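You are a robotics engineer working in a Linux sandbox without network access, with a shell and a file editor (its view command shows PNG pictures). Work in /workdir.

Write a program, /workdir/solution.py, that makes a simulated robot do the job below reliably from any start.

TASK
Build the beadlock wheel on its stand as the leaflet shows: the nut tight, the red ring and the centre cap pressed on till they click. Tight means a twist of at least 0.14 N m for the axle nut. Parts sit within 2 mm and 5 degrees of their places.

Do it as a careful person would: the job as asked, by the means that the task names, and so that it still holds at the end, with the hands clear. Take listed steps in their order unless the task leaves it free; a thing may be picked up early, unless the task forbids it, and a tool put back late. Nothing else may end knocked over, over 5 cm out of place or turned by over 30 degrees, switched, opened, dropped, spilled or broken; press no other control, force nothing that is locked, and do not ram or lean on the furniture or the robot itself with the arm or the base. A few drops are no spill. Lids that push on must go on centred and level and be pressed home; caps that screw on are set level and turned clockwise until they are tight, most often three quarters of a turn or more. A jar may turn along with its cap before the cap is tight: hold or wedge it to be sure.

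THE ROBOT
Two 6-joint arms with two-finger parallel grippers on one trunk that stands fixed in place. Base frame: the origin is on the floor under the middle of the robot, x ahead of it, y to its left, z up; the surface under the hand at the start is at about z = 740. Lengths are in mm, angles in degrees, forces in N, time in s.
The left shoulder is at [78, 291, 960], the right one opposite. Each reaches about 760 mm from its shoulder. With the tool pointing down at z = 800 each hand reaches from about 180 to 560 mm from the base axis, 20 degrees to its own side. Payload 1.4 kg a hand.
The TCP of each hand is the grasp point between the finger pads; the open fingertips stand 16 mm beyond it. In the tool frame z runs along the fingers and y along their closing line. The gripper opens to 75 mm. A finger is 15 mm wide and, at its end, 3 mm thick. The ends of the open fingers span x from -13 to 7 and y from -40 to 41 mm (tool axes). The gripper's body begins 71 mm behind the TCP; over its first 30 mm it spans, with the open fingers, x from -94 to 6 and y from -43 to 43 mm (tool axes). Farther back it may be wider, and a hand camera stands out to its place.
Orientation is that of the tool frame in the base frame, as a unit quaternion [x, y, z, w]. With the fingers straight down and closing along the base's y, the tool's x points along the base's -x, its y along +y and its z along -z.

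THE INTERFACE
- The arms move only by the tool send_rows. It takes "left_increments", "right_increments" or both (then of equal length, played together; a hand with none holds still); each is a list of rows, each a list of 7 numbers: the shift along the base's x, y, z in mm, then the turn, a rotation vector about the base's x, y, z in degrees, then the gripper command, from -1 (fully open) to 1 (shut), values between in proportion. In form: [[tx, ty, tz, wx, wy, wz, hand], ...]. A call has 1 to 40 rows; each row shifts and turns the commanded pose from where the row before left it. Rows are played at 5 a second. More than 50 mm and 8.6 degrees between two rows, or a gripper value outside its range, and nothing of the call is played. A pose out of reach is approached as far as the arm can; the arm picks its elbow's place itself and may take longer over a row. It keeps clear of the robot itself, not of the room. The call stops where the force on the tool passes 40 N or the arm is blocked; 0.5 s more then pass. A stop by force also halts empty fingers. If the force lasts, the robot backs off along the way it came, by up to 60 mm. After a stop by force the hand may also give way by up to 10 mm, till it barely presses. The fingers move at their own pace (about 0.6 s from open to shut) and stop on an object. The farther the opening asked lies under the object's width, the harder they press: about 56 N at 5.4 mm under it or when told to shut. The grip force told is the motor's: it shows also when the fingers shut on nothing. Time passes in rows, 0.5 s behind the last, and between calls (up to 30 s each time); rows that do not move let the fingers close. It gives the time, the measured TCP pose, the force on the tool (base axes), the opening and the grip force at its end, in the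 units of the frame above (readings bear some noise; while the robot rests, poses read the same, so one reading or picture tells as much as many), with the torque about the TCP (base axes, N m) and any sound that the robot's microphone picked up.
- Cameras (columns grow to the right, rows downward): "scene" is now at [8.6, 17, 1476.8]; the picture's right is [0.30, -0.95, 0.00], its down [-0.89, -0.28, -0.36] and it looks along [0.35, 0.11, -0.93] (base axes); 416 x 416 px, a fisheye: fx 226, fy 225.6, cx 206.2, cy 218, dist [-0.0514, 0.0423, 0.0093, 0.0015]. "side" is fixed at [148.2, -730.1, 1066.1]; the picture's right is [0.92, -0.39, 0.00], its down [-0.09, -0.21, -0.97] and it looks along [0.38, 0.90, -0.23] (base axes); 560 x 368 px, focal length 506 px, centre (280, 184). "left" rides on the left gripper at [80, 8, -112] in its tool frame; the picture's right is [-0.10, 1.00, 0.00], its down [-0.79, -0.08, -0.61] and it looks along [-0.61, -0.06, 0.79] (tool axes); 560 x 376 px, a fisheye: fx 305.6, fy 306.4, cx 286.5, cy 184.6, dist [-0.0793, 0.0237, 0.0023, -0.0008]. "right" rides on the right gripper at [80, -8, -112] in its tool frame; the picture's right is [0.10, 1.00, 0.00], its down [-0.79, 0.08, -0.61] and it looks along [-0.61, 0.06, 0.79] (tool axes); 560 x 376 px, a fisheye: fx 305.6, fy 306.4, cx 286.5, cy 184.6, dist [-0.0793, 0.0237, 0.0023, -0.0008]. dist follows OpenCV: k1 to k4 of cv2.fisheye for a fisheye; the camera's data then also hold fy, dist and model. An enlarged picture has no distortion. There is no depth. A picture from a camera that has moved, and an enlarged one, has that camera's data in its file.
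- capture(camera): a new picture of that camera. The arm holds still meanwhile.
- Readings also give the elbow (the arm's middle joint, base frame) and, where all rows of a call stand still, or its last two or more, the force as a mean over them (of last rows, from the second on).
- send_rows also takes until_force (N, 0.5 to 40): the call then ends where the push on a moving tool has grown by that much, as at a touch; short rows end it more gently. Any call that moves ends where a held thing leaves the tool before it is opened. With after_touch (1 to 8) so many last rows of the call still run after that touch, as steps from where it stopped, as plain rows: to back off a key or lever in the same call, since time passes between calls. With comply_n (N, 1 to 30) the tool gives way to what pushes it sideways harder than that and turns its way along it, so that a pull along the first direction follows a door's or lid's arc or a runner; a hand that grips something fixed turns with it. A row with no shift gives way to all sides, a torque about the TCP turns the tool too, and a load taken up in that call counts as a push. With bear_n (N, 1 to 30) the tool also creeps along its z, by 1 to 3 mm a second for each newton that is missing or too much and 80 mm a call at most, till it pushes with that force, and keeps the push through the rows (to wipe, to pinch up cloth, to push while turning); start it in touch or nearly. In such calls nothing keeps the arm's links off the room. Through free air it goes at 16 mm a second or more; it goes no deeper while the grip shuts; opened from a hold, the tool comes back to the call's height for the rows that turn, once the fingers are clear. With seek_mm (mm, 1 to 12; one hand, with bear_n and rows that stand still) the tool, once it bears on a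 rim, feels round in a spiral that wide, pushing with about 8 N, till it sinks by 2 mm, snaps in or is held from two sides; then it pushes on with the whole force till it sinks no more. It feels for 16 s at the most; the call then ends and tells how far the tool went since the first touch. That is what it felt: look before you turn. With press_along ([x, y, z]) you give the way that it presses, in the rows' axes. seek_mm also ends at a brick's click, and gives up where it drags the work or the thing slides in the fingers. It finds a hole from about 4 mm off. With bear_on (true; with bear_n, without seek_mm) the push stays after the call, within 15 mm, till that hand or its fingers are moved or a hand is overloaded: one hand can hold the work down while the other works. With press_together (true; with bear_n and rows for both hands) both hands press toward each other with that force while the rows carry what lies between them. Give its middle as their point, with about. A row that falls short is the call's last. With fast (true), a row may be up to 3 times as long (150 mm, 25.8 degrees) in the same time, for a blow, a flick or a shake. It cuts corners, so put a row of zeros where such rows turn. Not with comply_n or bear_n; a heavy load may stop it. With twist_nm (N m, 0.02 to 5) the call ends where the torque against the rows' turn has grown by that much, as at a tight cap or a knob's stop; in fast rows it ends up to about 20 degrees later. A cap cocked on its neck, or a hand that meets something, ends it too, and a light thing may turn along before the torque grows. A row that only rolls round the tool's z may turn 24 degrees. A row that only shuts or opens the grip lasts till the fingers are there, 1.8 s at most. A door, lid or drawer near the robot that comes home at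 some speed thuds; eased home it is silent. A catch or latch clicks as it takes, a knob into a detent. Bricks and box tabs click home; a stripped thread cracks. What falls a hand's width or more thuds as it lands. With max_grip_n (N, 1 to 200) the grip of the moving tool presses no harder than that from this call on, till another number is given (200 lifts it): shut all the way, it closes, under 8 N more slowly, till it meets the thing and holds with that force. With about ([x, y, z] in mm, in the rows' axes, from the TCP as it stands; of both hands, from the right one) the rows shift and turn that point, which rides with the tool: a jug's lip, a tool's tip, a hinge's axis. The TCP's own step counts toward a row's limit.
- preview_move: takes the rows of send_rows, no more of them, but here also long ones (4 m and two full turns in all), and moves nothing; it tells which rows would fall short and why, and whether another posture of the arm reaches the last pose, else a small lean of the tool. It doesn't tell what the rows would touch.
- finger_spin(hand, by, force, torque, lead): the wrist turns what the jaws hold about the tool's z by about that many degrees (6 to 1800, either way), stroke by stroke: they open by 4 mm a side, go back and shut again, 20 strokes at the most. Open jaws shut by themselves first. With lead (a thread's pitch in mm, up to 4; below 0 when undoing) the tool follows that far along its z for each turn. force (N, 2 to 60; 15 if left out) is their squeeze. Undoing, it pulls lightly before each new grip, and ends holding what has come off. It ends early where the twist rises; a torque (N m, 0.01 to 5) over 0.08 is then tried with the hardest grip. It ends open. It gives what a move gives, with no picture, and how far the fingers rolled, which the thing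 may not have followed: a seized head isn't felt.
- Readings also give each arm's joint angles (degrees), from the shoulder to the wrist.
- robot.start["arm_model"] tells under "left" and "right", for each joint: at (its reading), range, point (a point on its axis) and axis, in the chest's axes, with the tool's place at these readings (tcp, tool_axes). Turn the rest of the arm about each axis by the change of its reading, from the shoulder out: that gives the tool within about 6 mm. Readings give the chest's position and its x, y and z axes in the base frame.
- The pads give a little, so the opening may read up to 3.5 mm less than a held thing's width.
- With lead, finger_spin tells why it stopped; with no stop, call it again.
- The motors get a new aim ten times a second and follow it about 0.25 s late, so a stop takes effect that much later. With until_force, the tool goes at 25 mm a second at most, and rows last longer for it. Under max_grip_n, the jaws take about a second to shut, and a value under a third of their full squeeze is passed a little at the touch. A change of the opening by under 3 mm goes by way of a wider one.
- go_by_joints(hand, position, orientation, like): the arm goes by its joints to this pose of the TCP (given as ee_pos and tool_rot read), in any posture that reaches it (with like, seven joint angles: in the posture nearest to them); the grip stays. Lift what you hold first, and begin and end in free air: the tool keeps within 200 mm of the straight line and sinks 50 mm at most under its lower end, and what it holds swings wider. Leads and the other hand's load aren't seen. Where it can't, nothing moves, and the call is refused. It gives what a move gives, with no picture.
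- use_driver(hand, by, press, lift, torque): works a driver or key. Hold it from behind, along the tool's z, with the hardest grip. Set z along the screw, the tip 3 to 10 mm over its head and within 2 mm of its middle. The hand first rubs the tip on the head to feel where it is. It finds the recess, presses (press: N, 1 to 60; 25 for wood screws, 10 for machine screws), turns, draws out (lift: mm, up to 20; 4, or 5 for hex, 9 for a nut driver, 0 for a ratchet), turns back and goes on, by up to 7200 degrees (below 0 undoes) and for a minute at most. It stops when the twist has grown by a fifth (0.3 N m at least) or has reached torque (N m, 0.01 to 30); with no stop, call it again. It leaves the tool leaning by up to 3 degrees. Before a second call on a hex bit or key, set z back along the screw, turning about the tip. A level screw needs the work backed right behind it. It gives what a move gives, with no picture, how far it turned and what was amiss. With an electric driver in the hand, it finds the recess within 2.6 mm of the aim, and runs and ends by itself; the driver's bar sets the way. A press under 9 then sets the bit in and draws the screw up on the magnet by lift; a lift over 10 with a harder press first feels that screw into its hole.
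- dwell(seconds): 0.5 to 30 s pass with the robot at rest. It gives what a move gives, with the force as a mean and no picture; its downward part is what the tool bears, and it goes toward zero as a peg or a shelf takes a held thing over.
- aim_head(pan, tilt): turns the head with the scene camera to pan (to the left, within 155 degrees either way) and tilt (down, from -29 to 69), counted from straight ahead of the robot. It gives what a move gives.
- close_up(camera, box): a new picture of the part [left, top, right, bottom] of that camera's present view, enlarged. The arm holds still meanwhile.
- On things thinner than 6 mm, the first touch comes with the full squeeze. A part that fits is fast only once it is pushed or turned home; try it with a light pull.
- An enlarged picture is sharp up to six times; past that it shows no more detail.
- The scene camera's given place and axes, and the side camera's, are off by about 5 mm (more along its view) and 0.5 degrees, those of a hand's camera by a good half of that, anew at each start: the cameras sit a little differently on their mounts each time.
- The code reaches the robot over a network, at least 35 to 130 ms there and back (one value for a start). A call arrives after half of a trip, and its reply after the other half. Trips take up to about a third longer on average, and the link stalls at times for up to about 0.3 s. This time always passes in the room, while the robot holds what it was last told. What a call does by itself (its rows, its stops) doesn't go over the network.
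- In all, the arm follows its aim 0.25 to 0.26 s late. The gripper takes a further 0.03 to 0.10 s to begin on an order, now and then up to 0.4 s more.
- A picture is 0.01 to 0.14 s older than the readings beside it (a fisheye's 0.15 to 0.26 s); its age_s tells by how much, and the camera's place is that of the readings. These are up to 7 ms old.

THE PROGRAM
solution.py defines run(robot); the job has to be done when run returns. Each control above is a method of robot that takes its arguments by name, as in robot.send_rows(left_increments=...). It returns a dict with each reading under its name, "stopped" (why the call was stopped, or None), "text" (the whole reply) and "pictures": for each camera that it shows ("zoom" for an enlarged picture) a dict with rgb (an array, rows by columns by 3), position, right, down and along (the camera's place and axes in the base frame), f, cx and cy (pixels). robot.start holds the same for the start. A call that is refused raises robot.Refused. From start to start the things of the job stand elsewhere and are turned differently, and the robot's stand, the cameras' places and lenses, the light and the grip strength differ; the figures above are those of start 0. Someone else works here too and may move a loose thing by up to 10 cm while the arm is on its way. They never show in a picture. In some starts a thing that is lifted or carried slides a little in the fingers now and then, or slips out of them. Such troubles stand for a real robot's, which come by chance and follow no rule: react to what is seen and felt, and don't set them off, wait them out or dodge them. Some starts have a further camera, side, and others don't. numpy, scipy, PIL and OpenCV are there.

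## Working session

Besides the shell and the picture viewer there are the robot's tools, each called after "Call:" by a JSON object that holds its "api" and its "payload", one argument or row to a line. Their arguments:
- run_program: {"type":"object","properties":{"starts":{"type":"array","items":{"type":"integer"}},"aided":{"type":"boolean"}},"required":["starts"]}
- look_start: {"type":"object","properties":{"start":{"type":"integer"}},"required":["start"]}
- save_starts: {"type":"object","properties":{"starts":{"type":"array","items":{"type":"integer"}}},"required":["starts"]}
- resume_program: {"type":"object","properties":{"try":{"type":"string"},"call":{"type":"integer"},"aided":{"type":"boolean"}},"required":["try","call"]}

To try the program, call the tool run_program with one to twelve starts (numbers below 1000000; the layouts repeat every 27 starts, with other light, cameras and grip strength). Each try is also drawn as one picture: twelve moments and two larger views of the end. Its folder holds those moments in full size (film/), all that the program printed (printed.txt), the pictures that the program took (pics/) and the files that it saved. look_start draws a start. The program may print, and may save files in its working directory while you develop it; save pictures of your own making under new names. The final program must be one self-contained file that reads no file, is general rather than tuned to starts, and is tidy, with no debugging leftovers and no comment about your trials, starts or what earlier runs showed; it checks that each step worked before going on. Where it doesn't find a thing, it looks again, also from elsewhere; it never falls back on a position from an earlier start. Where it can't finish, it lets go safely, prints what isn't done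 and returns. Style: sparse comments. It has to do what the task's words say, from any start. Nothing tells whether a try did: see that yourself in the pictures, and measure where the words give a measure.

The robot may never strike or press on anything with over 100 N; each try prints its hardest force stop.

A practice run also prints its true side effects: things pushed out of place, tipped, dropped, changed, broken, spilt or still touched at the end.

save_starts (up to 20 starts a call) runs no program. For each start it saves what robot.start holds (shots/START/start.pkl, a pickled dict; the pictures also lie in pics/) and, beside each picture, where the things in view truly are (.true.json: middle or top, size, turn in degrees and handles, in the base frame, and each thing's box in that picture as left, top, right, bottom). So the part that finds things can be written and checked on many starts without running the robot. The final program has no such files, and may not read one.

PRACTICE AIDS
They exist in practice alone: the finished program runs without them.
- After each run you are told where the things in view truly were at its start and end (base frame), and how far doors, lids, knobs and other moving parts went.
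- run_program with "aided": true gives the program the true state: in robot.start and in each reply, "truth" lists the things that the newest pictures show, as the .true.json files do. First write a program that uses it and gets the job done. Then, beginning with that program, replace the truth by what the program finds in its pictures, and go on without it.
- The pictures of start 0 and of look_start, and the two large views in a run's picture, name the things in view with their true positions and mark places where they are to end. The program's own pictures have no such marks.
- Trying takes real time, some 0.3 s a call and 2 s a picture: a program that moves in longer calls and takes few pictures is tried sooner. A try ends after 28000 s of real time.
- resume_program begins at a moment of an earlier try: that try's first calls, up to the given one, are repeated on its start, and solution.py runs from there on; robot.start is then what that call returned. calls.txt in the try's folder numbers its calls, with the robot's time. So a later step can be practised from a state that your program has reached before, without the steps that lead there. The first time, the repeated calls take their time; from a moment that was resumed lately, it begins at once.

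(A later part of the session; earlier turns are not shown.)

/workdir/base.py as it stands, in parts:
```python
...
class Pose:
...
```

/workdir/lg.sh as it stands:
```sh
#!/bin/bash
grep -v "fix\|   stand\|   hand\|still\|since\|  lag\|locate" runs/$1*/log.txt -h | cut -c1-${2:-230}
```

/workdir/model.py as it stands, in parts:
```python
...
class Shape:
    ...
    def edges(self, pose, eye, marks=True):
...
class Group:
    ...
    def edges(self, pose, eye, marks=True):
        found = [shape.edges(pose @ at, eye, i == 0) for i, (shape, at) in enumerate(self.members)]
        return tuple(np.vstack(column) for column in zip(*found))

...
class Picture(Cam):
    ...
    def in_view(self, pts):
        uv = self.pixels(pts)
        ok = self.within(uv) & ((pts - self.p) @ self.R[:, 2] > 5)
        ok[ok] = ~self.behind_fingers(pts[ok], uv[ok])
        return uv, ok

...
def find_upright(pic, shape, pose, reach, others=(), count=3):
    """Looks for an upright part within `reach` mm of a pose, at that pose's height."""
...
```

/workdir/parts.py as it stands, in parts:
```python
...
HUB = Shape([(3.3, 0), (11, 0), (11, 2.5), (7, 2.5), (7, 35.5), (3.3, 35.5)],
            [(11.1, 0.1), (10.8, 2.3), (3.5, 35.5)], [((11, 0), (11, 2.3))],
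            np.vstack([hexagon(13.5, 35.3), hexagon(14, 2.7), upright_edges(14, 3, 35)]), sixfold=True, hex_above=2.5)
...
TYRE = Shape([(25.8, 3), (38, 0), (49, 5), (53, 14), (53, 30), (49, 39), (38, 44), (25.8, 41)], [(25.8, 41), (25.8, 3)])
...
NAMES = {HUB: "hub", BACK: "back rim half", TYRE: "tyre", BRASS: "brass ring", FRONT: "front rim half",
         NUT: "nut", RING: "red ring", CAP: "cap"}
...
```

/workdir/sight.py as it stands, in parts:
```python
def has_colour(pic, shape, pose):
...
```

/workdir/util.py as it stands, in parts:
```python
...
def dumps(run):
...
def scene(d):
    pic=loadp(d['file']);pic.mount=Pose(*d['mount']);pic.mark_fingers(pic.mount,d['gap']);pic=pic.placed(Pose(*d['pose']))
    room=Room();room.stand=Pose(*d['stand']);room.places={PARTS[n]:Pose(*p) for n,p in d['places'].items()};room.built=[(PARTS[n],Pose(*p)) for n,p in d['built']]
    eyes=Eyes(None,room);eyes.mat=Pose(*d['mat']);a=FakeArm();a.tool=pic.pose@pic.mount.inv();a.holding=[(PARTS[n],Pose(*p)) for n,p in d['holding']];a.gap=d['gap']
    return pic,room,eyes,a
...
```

```bash
cd /workdir; for s in 204 206; do cut -c1-150 runs/045_start$s/log.txt; ls runs/045_start$s runs/045_start$s/pics | head -80 | tr '\n' ' '; done
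```

```text
survey -44.25 [419.4  -32.29 740.  ] -44.9 0.55
    [ 366.04 -207.09  740.  ] 0.59
    [301.62 -84.   740.  ] 0.71
    [581.61  56.66 740.  ] 0.65
    [358.88  92.02 740.  ] 0.6
    [257.29  61.67 740.  ] 0.43
    [216.62 -96.83 740.  ] 0.39
    [468.07 145.32 740.  ] 0.78
    [499.79 194.28 740.  ] 0.45
fingers [-0.35 -3.   -1.57] 0.88
anchor [ 7.19 -4.81 -4.35  2.08 -1.89  1.88] [ 0.56 -6.82 -0.  ] -44.91 0.54
fingers [-0.52 -0.05  0.21] 0.88
fingers [-0.15 -0.39 -0.35] 0.93
anchor [ 3.34  4.2  -3.37 -3.01  0.12  0.73] [ 0.15 -0.45  0.  ] -45.06 0.62
   fix [ 0.36 -1.03 -0.82  0.07  0.02  0.22] 2 [0.39 0.31 0.24]
look round [419.55 -32.73 740.  ] None 0.0
look round [391.06  -4.05 740.  ] None 0.0
look round [483.14 -95.82 740.  ] None 0.0
look round [299.29 -96.13 740.  ] [224.93 -81.45 740.  ] 0.11
look round [482.83  88.03 740.  ] None 0.0
look round [ 391.37 -187.9   740.  ] None 0.0
look round [574.91  -3.74 740.  ] None 0.0
look round [ 299.6  -279.98  740.  ] None 0.0
look round [666.68  88.34 740.  ] None 0.0
   fix [-1.5  -1.53 -1.11 -0.22 -0.48 -0.13] 5 [0.7  0.67 0.51]
look round [298.98  87.72 740.  ] None 0.0
look round [207.22  -4.36 740.  ] [217.9  -69.86 740.  ] 0.15
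look round [390.75 179.8  740.  ] None 0.0
look round [574.6  180.11 740.  ] None 0.0
look round [115.45 -96.44 740.  ] [217.86 -70.12 740.  ] 0.2
WEAK FIX 2.77
look round [ 207.53 -188.21  740.  ] [ 218.19 -104.48  740.  ] 0.22
   fix [ 2.2  -1.47  2.49 -0.06 -0.24  0.2 ] 4 [0.77 0.53 0.67]
   fix [ 0.37  0.07  0.02 -0.04  0.09 -0.04] 1 [0.3  0.21 0.26]
look round [482.52 271.88 740.  ] [521.46 363.18 740.  ] 0.01
===== ('sim 61 real 132 cpu 15', {'send_rows': (21, 25), 'aim_head': (1, 1), 'capture': (1, 4), 'close_up': (41, 62)})
runs/045_start204: calls.txt dump.pkl film film.png log.txt pics printed.txt solution.py  runs/045_start204/pics: 000_left.json 000_left.png 000_right.json 000_right.png 000_scene.json 000_scene.png 000_side.json 000_side.png 005_scene.json 005_scene.png 006_zoom.json 006_zoom.png 007_zoom.json 007_zoom.png 008_zoom.json 008_zoom.png 009_zoom.json 009_zoom.png 010_zoom.json 010_zoom.png 011_zoom.json 011_zoom.png 012_zoom.json 012_zoom.png 013_zoom.json 013_zoom.png 017_zoom.json 017_zoom.png 018_zoom.json 018_zoom.png 019_zoom.json 019_zoom.png 024_zoom.json 024_zoom.png 025_zoom.json 025_zoom.png 027_zoom.json 027_zoom.png 028_zoom.json 028_zoom.png 031_zoom.json 031_zoom.png 032_zoom.json 032_zoom.png 033_zoom.json 033_zoom.png 037_zoom.json 037_zoom.png 038_zoom.json 038_zoom.png 039_zoom.json 039_zoom.png 040_zoom.json 040_zoom.png 041_zoom.json 041_zoom.png 042_zoom.json 042_zoom.png 043_zoom.json 043_zoom.png 044_zoom.json 044_zoom.png 045_zoom.json 045_zoom.png 046_zoom.json 046_zoom.png 050_zoom.json 050_zoom.png 051_zoom.json survey 0.25 [369.68 415.21 740.  ] 0.6 0.36
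    [307.46 152.48 740.  ] 0.8
    [254.31 279.21 740.  ] 0.66
    [547.81 268.43 740.  ] 0.37
    [209.48 578.77 740.  ] 0.68
    [400.91 279.92 740.  ] 0.55
    [216.09 434.76 740.  ] 0.67
    [286.44 225.23 740.  ] 0.77
    [545.76 573.95 740.  ] 0.31
fingers [ 0.38 -2.2   0.64] 0.9
anchor [-8.47 -5.27  1.09 -3.04  0.68  1.03] [-14.4   -4.73   0.  ] 0.71 0.48
anchor [-8.76 -5.65  0.97 -3.01  0.65  1.07] [-14.56  -4.93   0.  ] 0.74 0.49
anchor [-8.42 -5.61  0.68 -2.95  0.67  1.04] [-14.52  -4.78   0.  ] 0.67 0.5
fingers [ 2.62 -1.03  0.95] 0.86
anchor [-3.14  8.3  -2.59 -5.83  1.63 -1.4 ] [-21.01  16.91   0.  ] 1.37 0.41
anchor [ 0.59  5.13 -2.29 -5.37  2.2  -0.93] [-20.13  21.31   0.  ] 0.7 0.47
anchor [-5.37  7.49 -4.71 -5.39  0.95 -1.34] [-20.03  23.06   0.  ] 2.92 0.36
   fix [ 0.15  0.25  0.48 -0.41 -0.35  0.22] 3 [0.42 0.33 0.19]
look round [369.76 416.73 740.  ] [374.18 514.31 740.  ] 0.0
look round [329.68 414.79 740.  ] None 0.0
look round [459.67 416.15 740.  ] [547.56 458.48 740.  ] 0.05
look round [328.32 544.78 740.  ] [380.99 515.39 740.  ] 0.13
look round [331.04 284.8  740.  ] None 0.0
look round [458.31 546.15 740.  ] [376.41 529.79 740.  ] 0.22
look round [461.04 286.16 740.  ] [520.76 260.76 740.  ] 0.12
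   fix [ 1.34 -0.29 -1.06 -0.15 -0.34  0.02] 4 [0.43 0.46 0.24]
look round [199.69 413.43 740.  ] None 0.0
look round [198.33 543.42 740.  ] None 0.0
look round [201.05 283.44 740.  ] None 0.0
   fix [ 1.25 -0.4   0.2  -0.45  0.2   0.05] 2 [0.62 0.94 0.4 ]
look round [326.96 674.78 740.  ] None 0.0
look round [456.95 676.14 740.  ] [406.17 580.86 740.  ] 0.15
look round [196.96 673.42 740.  ] None 0.0
   fix [-0.34  0.97  0.06  0.39  0.05  0.26] 3 [0.54 0.88 0.5 ]
   fix [ 0.05 -0.07  0.16  0.02  0.03  0.02] 0 [0.28 0.33 0.27]
look round [332.41 154.81 740.  ] [367.07  66.1  740.  ] 0.01
look round [462.4  156.17 740.  ] None 0.0
   fix [ 0.34 -0.56 -1.13  0.07 -0.12  0.08] 2 [0.65 0.77 0.54]
   fix [-0.2  -0.23 -0.27  0.05 -0.03 -0.  ] 0 [0.25 0.32 0.26]
look round [202.41 153.44 740.  ] None 0.0
===== ('sim 67 real 126 cpu 14', {'send_rows': (20, 25), 'aim_head': (1, 0), 'capture': (1, 1), 'close_up': (45, 70)})
runs/045_start206: calls.txt dump.pkl film film.png log.txt pics printed.txt solution.py  runs/045_start206/pics: 000_left.json 000_left.png 000_right.json 000_right.png 000_scene.json 000_scene.png 000_side.json 000_side.png 005_scene.json 005_scene.png 006_zoom.json 006_zoom.png 007_zoom.json 007_zoom.png 008_zoom.json 008_zoom.png 009_zoom.json 009_zoom.png 010_zoom.json 010_zoom.png 011_zoom.json 011_zoom.png 012_zoom.json 012_zoom.png 013_zoom.json 013_zoom.png 017_zoom.json 017_zoom.png 018_zoom.json 018_zoom.png 019_zoom.json 019_zoom.png 020_zoom.json 020_zoom.png 021_zoom.json 021_zoom.png 022_zoom.json 022_zoom.png 023_zoom.json 023_zoom.png 029_zoom.json 029_zoom.png 030_zoom.json 030_zoom.png 031_zoom.json 031_zoom.png 032_zoom.json 032_zoom.png 033_zoom.json 033_zoom.png 034_zoom.json 034_zoom.png 035_zoom.json 035_zoom.png 040_zoom.json 040_zoom.png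 041_zoom.json 041_zoom.png 042_zoom.json 042_zoom.png 043_zoom.json 043_zoom.png 044_zoom.json 044_zoom.png 046_zoom.json 046_zoom.png 047_zoom.json 047_zoom.png 048_zoom.json 
```

```bash
cd /workdir; for d in runs/045_*; do echo "$d $(grep -c 'look round' $d/log.txt) lr; $(grep -c WEAK $d/log.txt) weak; $(grep MISHAP $d/log.txt | tr '\n' ' ')"; head -9 $d/log.txt | awk '{printf "%s ", $NF}'; echo; done; cat util.py mont.py t44.py t47.py
```

```text
runs/045_start200 0 lr; 0 weak; 
0.63 0.78 0.62 0.57 0.65 0.68 0.68 0.76 0.58 
runs/045_start201 0 lr; 0 weak; 
0.51 0.83 0.82 0.57 0.69 0.68 0.69 0.8 0.48 
runs/045_start202 2 lr; 0 weak; MISHAP Slipped('a part slipped out of the right hand') MISHAP Slipped('a part slipped out of the right hand') 
0.59 0.81 0.66 0.65 0.66 0.53 0.57 0.76 0.59 
runs/045_start203 0 lr; 0 weak; MISHAP Trouble('the tyre would not go on') 
0.55 0.82 0.7 0.51 0.59 0.58 0.81 0.79 0.37 
runs/045_start204 16 lr; 1 weak; 
0.55 0.59 0.71 0.65 0.6 0.43 0.39 0.78 0.45 
runs/045_start205 0 lr; 0 weak; 
0.61 0.8 0.68 0.52 0.67 0.56 0.65 0.74 0.41 
runs/045_start206 16 lr; 0 weak; 
0.36 0.8 0.66 0.37 0.68 0.55 0.67 0.77 0.31 
runs/045_start207 0 lr; 0 weak; 
0.62 0.81 0.67 0.47 0.68 0.45 0.67 0.75 0.45 
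runs/045_start208 1 lr; 0 weak; 
0.56 0.84 0.66 0.53 0.69 0.6 0.73 0.77 0.38 
runs/045_start209 0 lr; 0 weak; 
0.66 0.79 0.68 0.61 0.62 0.68 0.52 0.75 0.4 
runs/045_start210 0 lr; 0 weak; 
0.53 0.8 0.64 0.55 0.65 0.63 0.78 0.78 0.4 
runs/045_start211 1 lr; 0 weak; MISHAP Slipped('a part slipped out of the right hand') MISHAP Slipped('a part slipped out of the right hand') 
0.59 0.81 0.76 0.58 0.71 0.57 0.59 0.82 0.38 
import json,glob,pickle,sys,time,os
for _f in ('base.py','grid.py','model.py','parts.py','sight.py','arm.py','plan.py','bench.py'): exec(open('/workdir/'+_f).read())
np.set_printoptions(suppress=True,precision=2,linewidth=170)
def note(*a): print(*[round(float(x),2) if isinstance(x,(float,np.floating)) else x for x in a])
def show(*a,**k): pass
def loadp(path):
    path=path.replace('.png','')
    d=json.load(open(path+'.json'));d['rgb']=cv2.imread(path+'.png')[:,:,::-1].copy()
    return Picture(d)
def save(n,*ims,cols=None):
    cols=cols or len(ims)
    h=max(i.shape[0] for i in ims);w=max(i.shape[1] for i in ims)
    M=np.zeros(((len(ims)+cols-1)//cols*h,cols*w,3),np.uint8)
    for k,i in enumerate(ims):
        if i.ndim==2:i=np.dstack([i]*3)
        M[k//cols*h:k//cols*h+i.shape[0],k%cols*w:k%cols*w+i.shape[1]]=np.clip(i,0,255)
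    cv2.imwrite(f'/workdir/v/{n}.png',M[:,:,::-1])
def overlay(pic,items,size=560,gamma=0.6,half=None,others=(),centre=None,label=''):
    uv=np.vstack([pic.visible(s,p,others)[1] for s,p in items])
    c=(uv.max(0)+uv.min(0))/2 if centre is None else centre;h=half or (uv.max(0)-uv.min(0)).max()/2+12
    k=size/(2*h);M=np.array([[k,0,size/2-k*c[0]],[0,k,size/2-k*c[1]]])
    im=cv2.warpAffine(pic.rgb,M,(size,size),flags=cv2.INTER_CUBIC)
    im=(255*(im/255.)**gamma).astype(np.uint8)
    for q in uv@M[:,:2].T+M[:,2]: cv2.circle(im,(int(q[0]*16),int(q[1]*16)),10,(0,255,0),-1,cv2.LINE_AA,4)
    cv2.putText(im,label,(3,12),0,.42,(255,0,255),1)
    return im
PARTS={v:k for k,v in NAMES.items()}
from lay2 import truth
TNAMES={'HUB':'hexagon hub','BACK':'back rim half','TYRE':'crawler tyre','BRASS':'brass weight ring','FRONT':'front rim half','NUT':'axle nut','RING':'beadlock ring','CAP':'centre cap','STAND':'wheel stand'}
def tpose(s,n):
    t=truth(s)[TNAMES[n]];return Pose([*t['centre'][:2],740],turn([0,0,t['yaw']+(90 if n=='STAND' else 0)]))
def dumps(run):
    out=[];f=open(f'/workdir/runs/{run}/dump.pkl','rb')
    try:
        while 1: out.append(pickle.load(f))
    except EOFError: pass
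    Z=[(p,json.load(open(p))) for p in sorted(glob.glob(f'/workdir/runs/{run}/pics/*_zoom.json'),key=lambda p:int(os.path.basename(p).split('_')[0]))];k=0
    for d in out:
        while abs(Z[k][1]['f']-d['f'])>.01 or abs(Z[k][1]['cx']-d['c'][0])>.01: k+=1
        d['file']=Z[k][0][:-5];k+=1
    return out
class FakeArm: pass
def scene(d):
    pic=loadp(d['file']);pic.mount=Pose(*d['mount']);pic.mark_fingers(pic.mount,d['gap']);pic=pic.placed(Pose(*d['pose']))
    room=Room();room.stand=Pose(*d['stand']);room.places={PARTS[n]:Pose(*p) for n,p in d['places'].items()};room.built=[(PARTS[n],Pose(*p)) for n,p in d['built']]
    eyes=Eyes(None,room);eyes.mat=Pose(*d['mat']);a=FakeArm();a.tool=pic.pose@pic.mount.inv();a.holding=[(PARTS[n],Pose(*p)) for n,p in d['holding']];a.gap=d['gap']
    return pic,room,eyes,a
Arm.force=property(lambda a:np.array(a.reply[a.side+'_contact_force']))
import sys,cv2,numpy as np
def mont(files,out,cols=3,scale=1.0):
    ims=[cv2.imread(f) for f in files]
    ims=[cv2.resize(i,None,fx=scale,fy=scale,interpolation=cv2.INTER_AREA if scale<1 else cv2.INTER_CUBIC) for i in ims]
    h=max(i.shape[0] for i in ims);w=max(i.shape[1] for i in ims)
    rows=(len(ims)+cols-1)//cols
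    M=np.zeros((rows*h,cols*w,3),np.uint8)
    for k,i in enumerate(ims):
        M[k//cols*h:k//cols*h+i.shape[0],k%cols*w:k%cols*w+i.shape[1]]=i
        cv2.putText(M,'/'.join(files[k].split('/')[-3:]).replace('pics/',''),(k%cols*w+3,k//cols*h+12),0,0.4,(0,255,255),1)
    cv2.imwrite(out,M)
if __name__=='__main__':
    mont(sys.argv[4:],sys.argv[1],int(sys.argv[2]),float(sys.argv[3]))
from util import *
for run in sorted(glob.glob('runs/04[12]_*')):
    r=os.path.basename(run);D=dumps(r);o=r.ljust(13)
    for side in ('left','right'):
        d=[d for d in D if d['side']==side][1]
        pic,room,eyes,a=scene(d)
        pts=room.stand.at([(x, y, 0) for x in range(-120, 61, 10) for y in range(-120, 121, 10) if max(-x, abs(y)) > 75])
        f0=eyes.by_grid(pic,a)
        t=pic.balance(pts,MAT_HUE);f1=eyes.by_grid(pic,a)
        o+=' | %s view %.2f %s %s %s'%(side,pic.in_view(pts)[1].mean(),t,f0 and round(np.trace(f0[1][:3,:3])**.5,2),f1 and round(np.trace(f1[1][:3,:3])**.5,2))
    print(o)
from util import *
src=open('grid.py').read()
def variant(lo,hi):
    g=dict(globals());exec(src.replace('0.85 * ground',f'{lo} * ground').replace('1.6 * ground',f'{hi} * ground'),g);return g
V=[variant(*v) for v in ((0.85,1.6),(1.04,1.45))]
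def ok(f): return f is not None and np.trace(f[1][:3,:3])<4
ims=[]
for r,side in (('042_start156','right'),('042_start152','left')):
    ds=[d for d in dumps(r) if d['side']==side]
    pic,room,eyes,a=scene(ds[1])
    t=pic.balance(room.stand.at([(x, y, 0) for x in range(-120, 61, 10) for y in range(-120, 121, 10) if max(-x, abs(y)) > 75]),MAT_HUE)
    ws=[d for d in ds[1:] if d['f']<520];ws=ws[::max(1,len(ws)//9)]
    for d in ws:
        pic,room,eyes,a=scene(d);cov=eyes.covered(pic,a);pic.tint=t
        F=[v['grid_pose'](pic,eyes.mat,cov) for v in V]
        if not ok(F[1]):
            print(d['file'],[f and round(np.trace(f[1][:3,:3])**.5,2) for f in F])
            im=pic.rgb.copy()
            for v,c in zip(V,((255,0,0),(0,255,0))):
                uv=v['ridge_points'](pic)[2].round().astype(int);im[uv[:,1],uv[:,0]]=c
            ims.append(cv2.resize(im,(380,380)))
save('a',*ims[:8],cols=4)
```

```bash
cd /workdir; mkdir -p v; python3 mont.py v/a.png 5 0.6 $(ls runs/045_start204/pics/*_zoom.png | tail -n +17); python3 mont.py v/b.png 5 0.6 $(ls runs/045_start206/pics/*_zoom.png | tail -n +23); python3 mont.py v/c.png 4 0.75 $(ls runs/045_start204/pics/*_zoom.png | head -8)  $(ls runs/045_start206/pics/*_zoom.png | head -8)
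```

```text
(no output)
```

View /workdir/v/a.png

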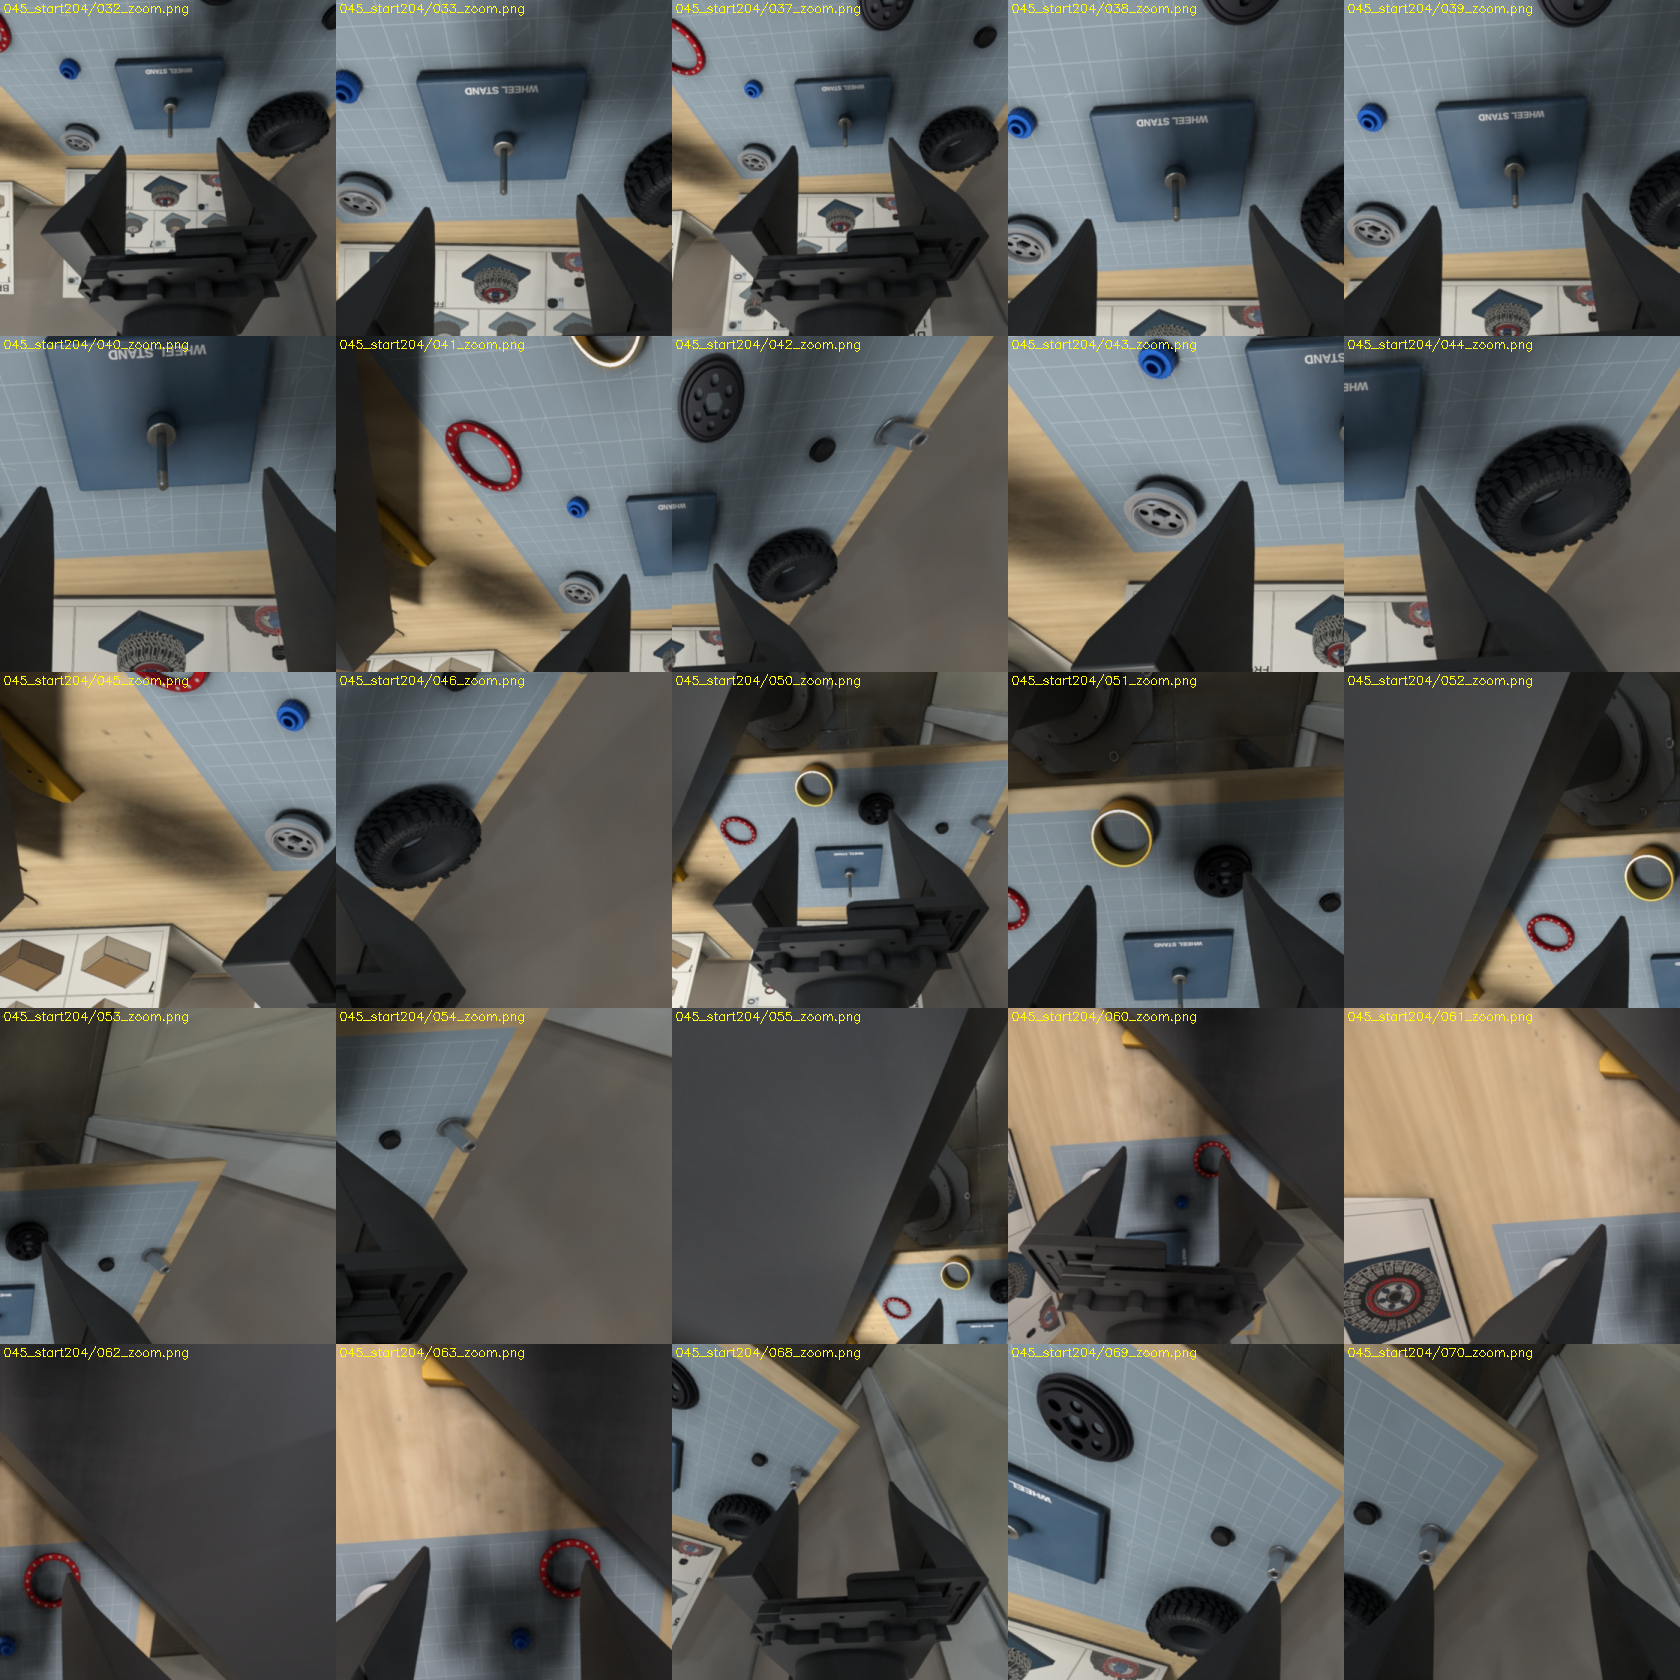

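View /workdir/v/b.png

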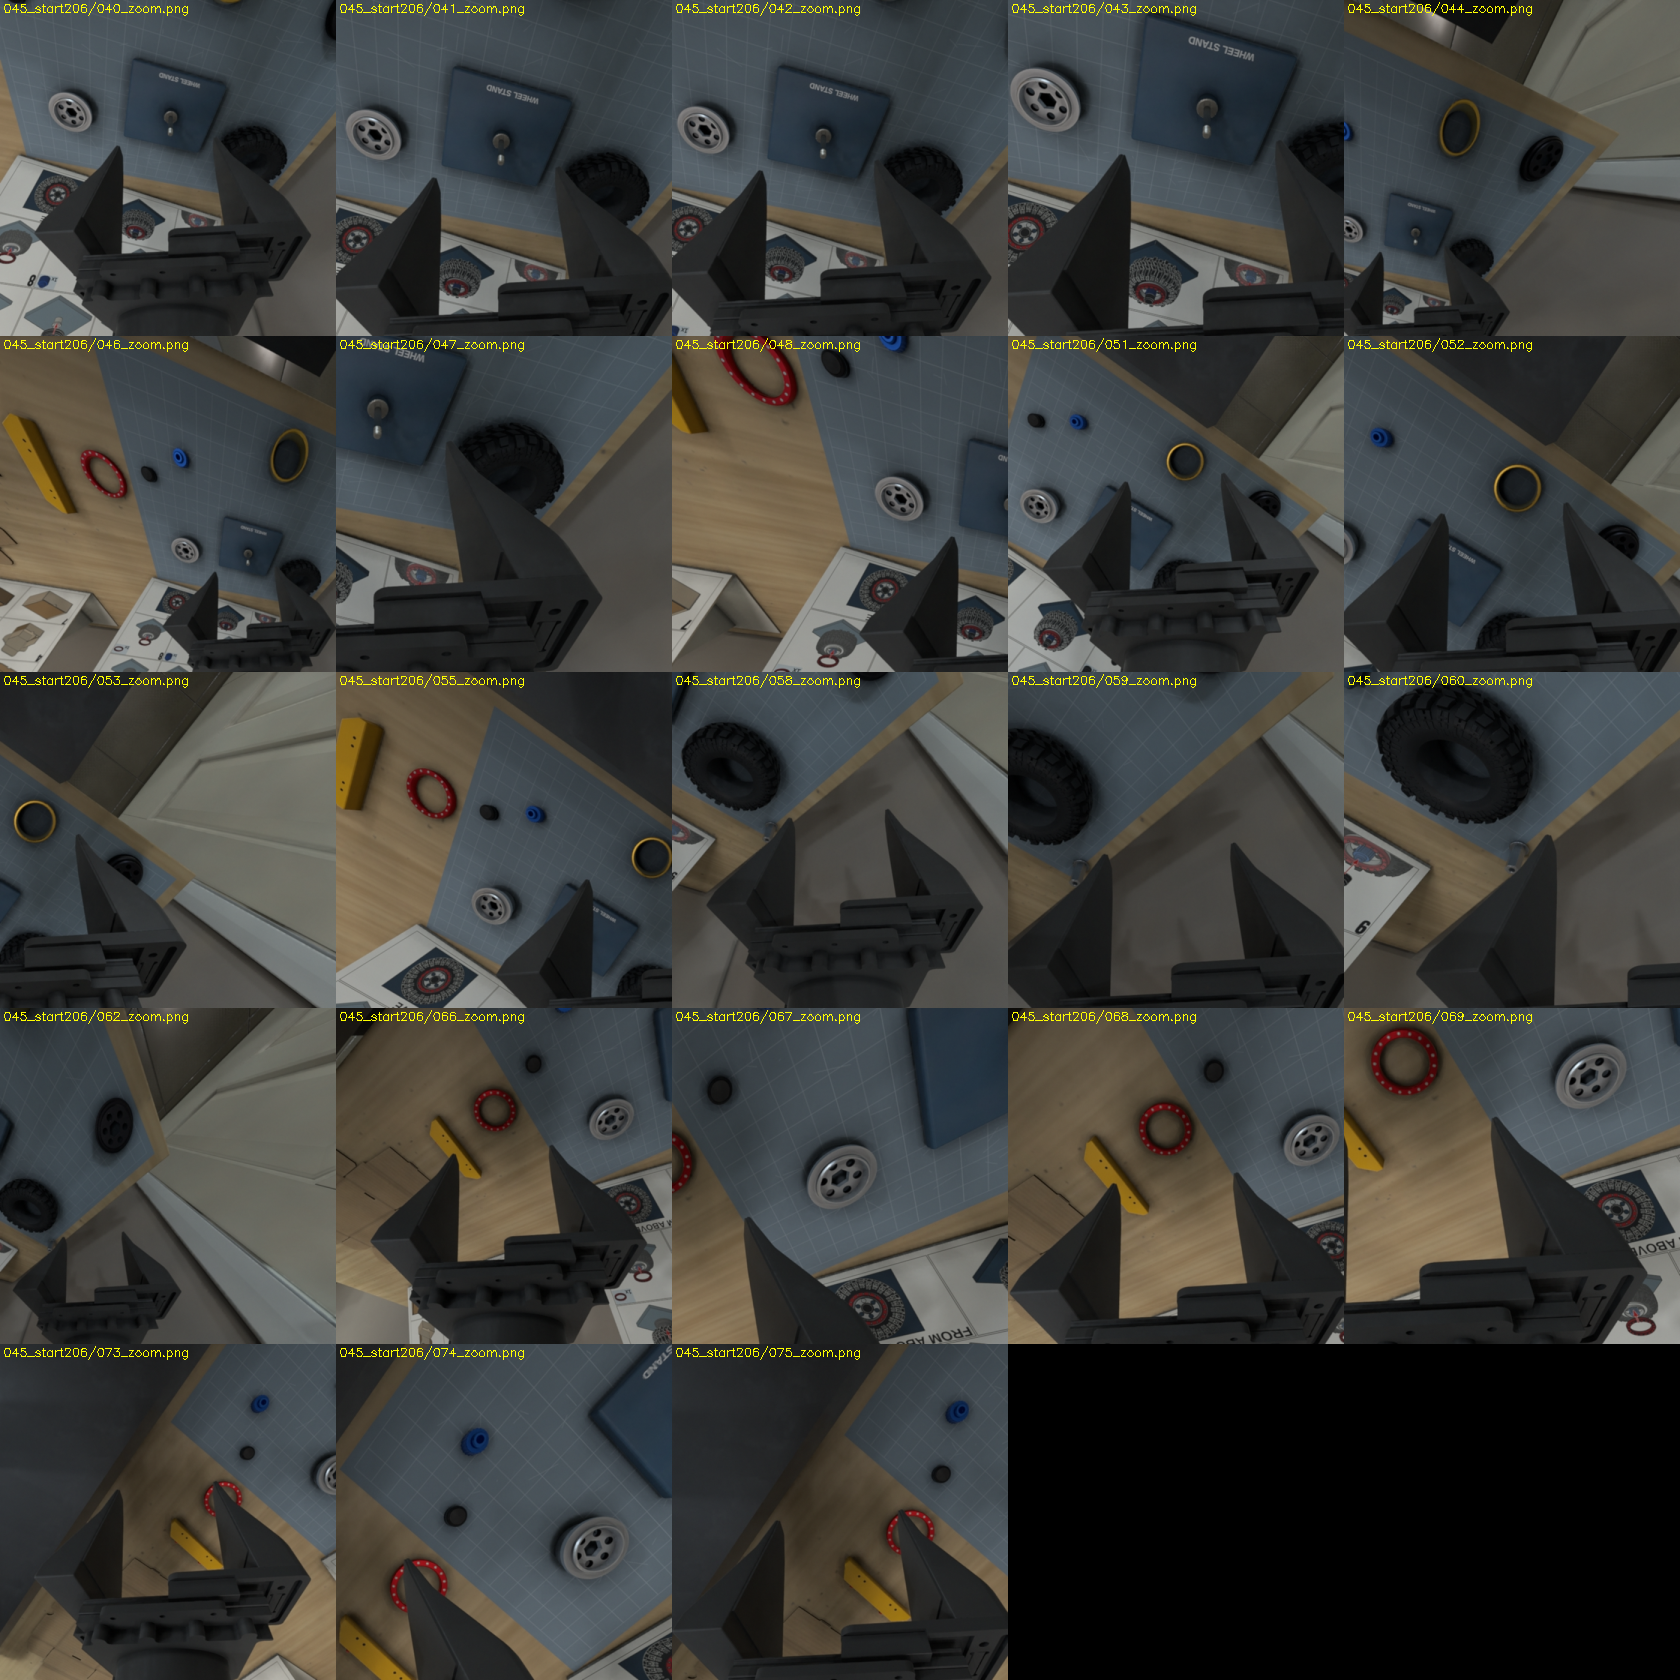

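View /workdir/v/c.png

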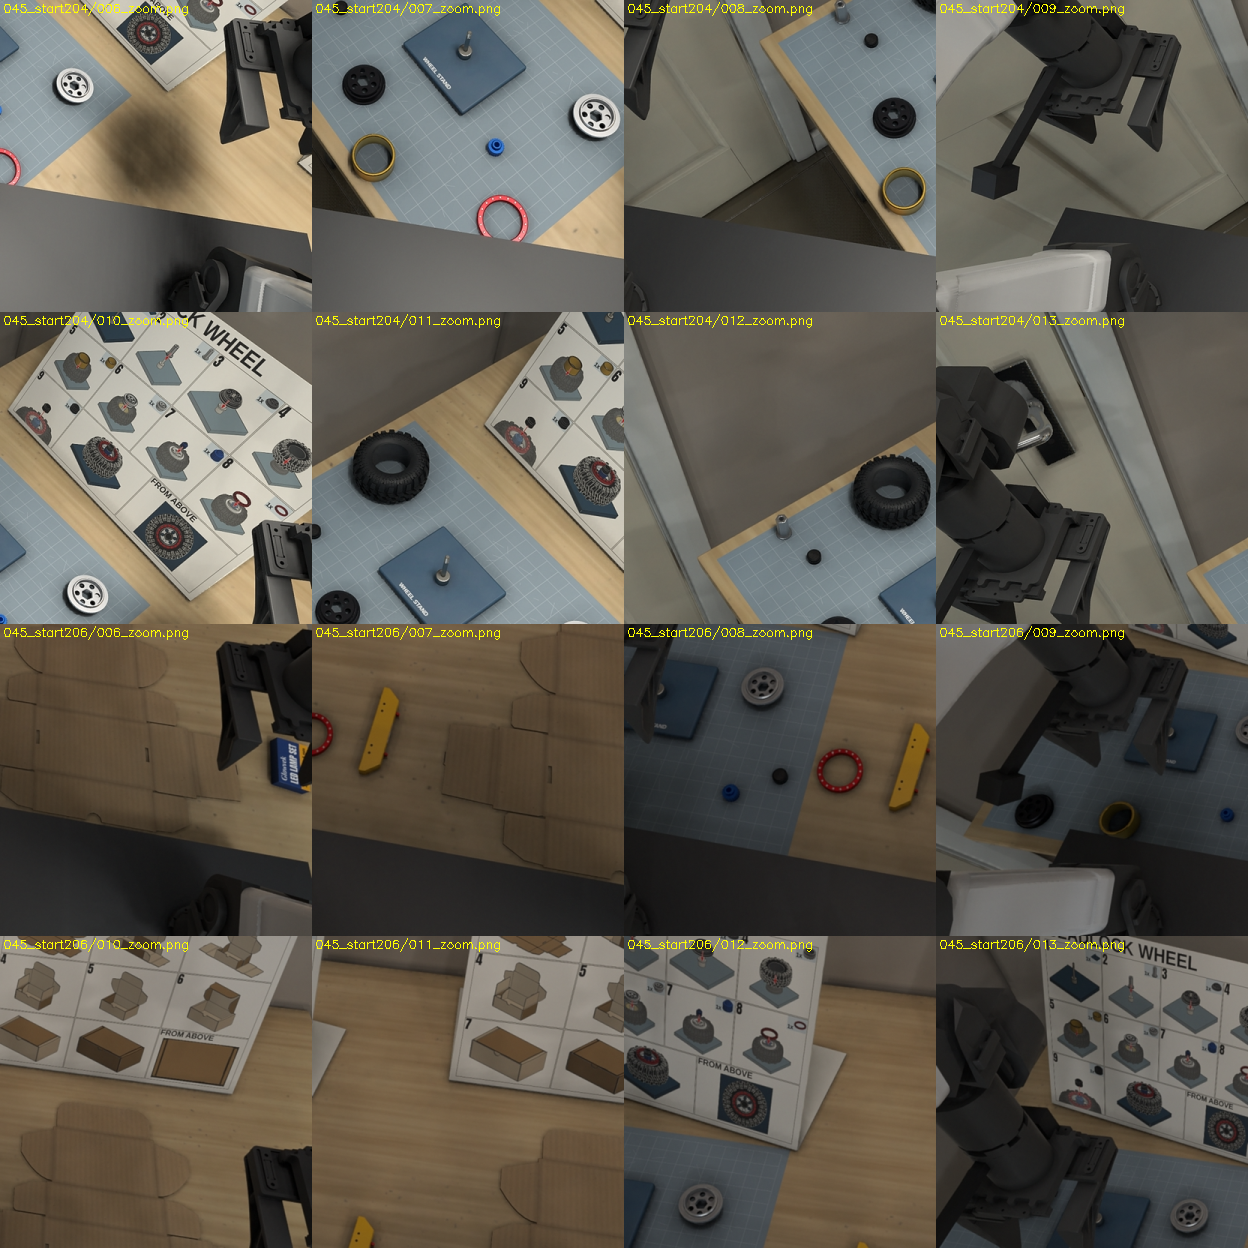

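```bash
cd /workdir; ls runs/044_start152 | tail -5; cat > t49.py <<'E'
from util import *
D=dumps('045_start206')
for d in D:
    n=int(os.path.basename(d['file'])[:3])
    if n in (40,41,42,47,58,60,62):
        pic,room,eyes,a=scene(d)
        off=room.stand.p-[365,415,740]
        for sh,p in ((TYRE,[404,555,740]),(HUB,[478,648,740])):
            P=Pose(off+p)
            if pic.in_view(sh.edges(P,pic.p)[0])[1].mean()>.3:
                pose,sc=find_upright(pic,sh,P,10)
                print(n,NAMES[sh],round(pic.in_view(sh.edges(P,pic.p)[0])[1].mean(),2),pose.p-P.p,round(sc,2),has_colour(pic,sh,pose))
E
python3 t49.py; for d in runs/04[45]_*; do echo $d $(awk '/===== tyre/{f=1} /===== brass/{f=0} f' $d/log.txt | grep '   locate' | awk '{print $(NF-1)}'| tr '\n' ' ') '| hub' $(awk '/===== hub/{f=1} /===== back/{f=0} f' $d/log.txt | grep '   locate' | awk '{print $(NF-1)}'| head -5| tr '\n' ' ') '| colourfail' $(grep '   locate' $d/log.txt | grep False | awk '{print $(NF-1)}'| tr '\n' ' '); done
```

```text
dump.pkl
film.png
log.txt
printed.txt
solution.py
40 tyre 0.5 [-3.23 -0.13 -0.  ] 0.29 True
41 tyre 0.53 [-2.56 -1.2   0.  ] 0.34 True
42 tyre 0.53 [-2.75 -1.21 -0.  ] 0.42 True
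47 tyre 0.53 [-2.58 -1.15  0.  ] 0.46 True
58 tyre 1.0 [-2.55  1.24  0.  ] 0.45 True
58 hub 0.85 [-3.22  0.85  0.  ] 0.25 True
60 tyre 1.0 [-2.55 -0.59  0.  ] 0.48 True
60 hub 0.84 [-4.34 -0.34  0.  ] 0.34 True
62 tyre 1.0 [-2.38 -0.77  0.  ] 0.45 True
62 hub 0.62 [-6.12  1.92 -0.  ] 0.17 True
runs/044_start143 0.75 0.62 0.6 | hub 0.58 0.58 | colourfail 0.05
runs/044_start152 0.35 0.36 0.37 0.37 0.35 0.36 0.27 0.57 0.49 0.52 0.49 | hub 0.43 0.4 0.4 | colourfail 0.27 0.47 0.52
runs/044_start170 0.67 0.61 0.59 | hub 0.61 0.59 | colourfail 0.05
runs/044_start179 0.31 0.33 0.33 0.31 0.24 0.61 0.64 0.6 0.59 | hub 0.47 0.41 0.41 | colourfail 0.24 0.44
runs/044_start180 0.61 0.59 0.6 | hub 0.54 0.5 0.53 0.5 0.53 | colourfail
runs/044_start184 0.52 0.48 0.48 0.68 0.57 0.63 | hub 0.59 0.58 0.59 0.58 | colourfail 0.54 0.45 0.58
runs/044_start187 0.6 0.59 0.6 0.61 0.59 | hub 0.47 0.38 0.3 0.39 0.4 | colourfail 0.54 0.63
runs/044_start194 0.6 0.53 0.49 | hub 0.29 0.31 0.29 0.31 0.27 | colourfail
runs/044_start5004 0.56 0.56 | hub 0.62 0.52 0.45 0.45 | colourfail 0.03
runs/044_start5005 0.53 0.57 0.57 | hub 0.51 0.54 | colourfail 0.55
runs/044_start5007 0.64 0.26 0.67 0.62 0.56 | hub 0.53 0.48 | colourfail
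runs/044_start5019 0.52 0.55 0.52 | hub 0.51 0.44 0.48 | colourfail 0.04
runs/045_start200 0.59 0.54 0.54 | hub 0.52 0.5 0.48 | colourfail
runs/045_start201 0.56 0.61 | hub 0.53 0.49 0.5 | colourfail
runs/045_start202 0.54 0.56 0.56 | hub 0.59 0.62 0.59 0.57 0.58 | colourfail
runs/045_start203 0.58 0.51 0.51 0.57 0.59 0.62 0.61 | hub 0.44 0.45 | colourfail
runs/045_start204 | hub | colourfail
runs/045_start205 0.58 0.54 0.52 0.52 | hub 0.46 0.49 | colourfail
runs/045_start206 | hub | colourfail
runs/045_start207 0.53 0.43 0.45 | hub 0.5 0.51 0.5 | colourfail
runs/045_start208 0.58 0.48 0.51 0.52 | hub 0.49 0.47 0.46 | colourfail 0.04
runs/045_start209 0.66 0.62 0.62 | hub 0.52 0.48 | colourfail 0.5
runs/045_start210 0.6 0.57 0.4 | hub 0.47 0.46 0.47 | colourfail
runs/045_start211 0.63 0.52 0.48 | hub 0.62 0.56 0.57 | colourfail 0.59 0.58
```

```bash
cd /workdir; ./lg.sh 045_start203 140 | awk '/===== tyre/{f=1} /===== brass/{f=0} f'; cat t45.py
```

```text
===== tyre 0.0 ('sim 135 real 211 cpu 24', {'send_rows': (52, 79), 'aim_head': (1, 1), 'capture': (1, 3), 'close_up': (44, 72)})
plan 6.29 left [ 51.84 -40.  ]
plan 5.58 left [ 51.73 -40.  ]
above [ 2.36 -0.76  1.54 -0.19 -0.84 -0.14] 2.93
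above [ 0.36  0.1   1.67 -0.01 -0.18 -0.07] 1.74
down [ 0.57 -3.65 -0.49 -0.35  0.09 -0.13] [-6.7  1.9  4.8]
gap 41.4 43 [ 0.23 -3.75 -1.56 -0.31  0.2  -0.11] [ 3.   0.2 -0.5]
   grip [-0.41 -0.01  0.19  0.1   0.33 -0.  ] 0.68
 rehearse [-3.15  2.5  -2.49] 0.61
 rehearse [-3.71 -0.01 -4.64] 0.93
 rehearse [-1.36  0.32 -2.04] 0.33
 try [-0.5   0.14 23.52] 0.14 [-1.1  2.9  5. ] 
 wiggle [-0.6  -0.27 23.41] 0.39 [-0.3  2.6  4.9] 
 rehearse [-0.12  0.49 -1.06] 0.13
 try [-1.09 -0.28 23.15] 0.45 [-2.6  2.   4.3] 
 wiggle [-1.27 -0.51 22.99] 0.57 [-3.5  3.4  4.4] 
 rehearse [-0.98  0.47 -1.48] 0.21
 try [ 1.04  0.28 24.92] 0.21 [-2.2  2.8  4.3] 
 wiggle [ 0.84  0.03 24.66] 0.34 [-1.4  3.3  4. ] 
 rehearse [ 0.42 -0.39  0.25] 0.37
 try [-0.9  -0.66 23.44] 0.23 [0.1 2.9 3.2] 
 wiggle [-1.09 -1.   23.23] 0.25 [-1.4  1.9  4.9] 
 rehearse [-1.18 -2.13 -1.92] 0.26
 rehearse [-0.86 -1.73  0.3 ] 0.21
 rehearse [-0.05 -0.59  0.82] 0.12
 try [ 1.13  0.98 25.49] 0.33 [-1.3  1.5  5.4] 
 wiggle [ 1.02  0.85 25.36] 0.47 [-1.3  1.3  3.9] 
 rehearse [-1.2   0.48 -2.52] 0.49
 rehearse [-0.62  0.31 -1.13] 0.29
 try [ 0.31 -0.56 24.37] 0.18 [-1.7  2.1  4.1] 
 wiggle [ 0.13 -0.82 24.29] 0.26 [0.1 2.6 5.5] 
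 rehearse [-0.43  0.61  1.38] 0.19
 try [ 2.06 -0.01 26.31] 0.41 [-3.3  3.7  5.3] 
 wiggle [ 1.72 -0.38 25.4 ] 0.64 [-3.3  3.7  5. ] 
 rehearse [ 0.22  0.75 -1.38] 0.27
 try [-1.39  0.6  23.61] 0.02 [-1.   1.6  3.4] 
 wiggle [ 0.23  0.4  22.73] 0.35 [-0.8  1.8  4.1] 
MISHAP Trouble('the tyre would not go on')
RECOVER [479.13 -28.93 762.77] 41.2
plan 4.43 left [-26.61 -40.  ]
plan 4.43 left [-26.88 -40.  ]
above [-4.05  2.55 -3.39  0.73  0.97  0.09] 5.87
above [-1.43  2.02 -1.28  0.62  0.58 -0.1 ] 2.79
above [ 0.23  0.33 -0.03  0.25 -0.07 -0.1 ] 0.4
down [ 0.73 -1.25 -0.32  0.06 -0.39 -0.03] [0.9 2.1 5.3]
gap 41.7 43 [-0.13 -1.43 -1.12  0.09 -0.34 -0.12] [-1.2  0.   0.6]
   grip [-0.57 -0.37  0.62  1.06 -0.28 -0.  ] 0.81
 rehearse [-4.1   0.42 -3.4 ] 0.67
 rehearse [-2.24  0.24 -2.25] 0.81
 rehearse [-2.46  0.03 -3.61] 0.63
 try [-0.89 -0.03 22.2 ] 0.32 [-0.9  1.2  3.7] 
 wiggle [-1.3  -0.94 19.85] 0.42 [-0.4  2.3  4.7] 
lowered [-5.   3.   3.6]
pressed [-1.25 -1.   19.78] 0.4 [-0.7  0.9  7.7]
on stack [[19.8 ]
 [ 0.75]]
placed [-0.24 -0.18 19.8 ] 0.06 0.19 0.75
from util import *
class R:
    def __init__(s,run):
        s.z=sorted(glob.glob(f'runs/{run}/pics/*_zoom.png'));s.s=sorted(glob.glob(f'runs/{run}/pics/*_scene.png'))[1]
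    def aim_head(s,**k): pass
    def ld(s,f):
        d=json.load(open(f[:-4]+'.json'));d['rgb']=cv2.imread(f)[:,:,::-1].copy();return d
    def capture(s,**k): return {'pictures':{'scene':s.ld(s.s)}}
    def close_up(s,**k): return {'pictures':{'zoom':s.ld(s.z.pop(0))}}
for run in sys.argv[1:]:
    print(run);e=Eyes(R(run),Room());e.survey(10);print(e.tints['scene'])
```

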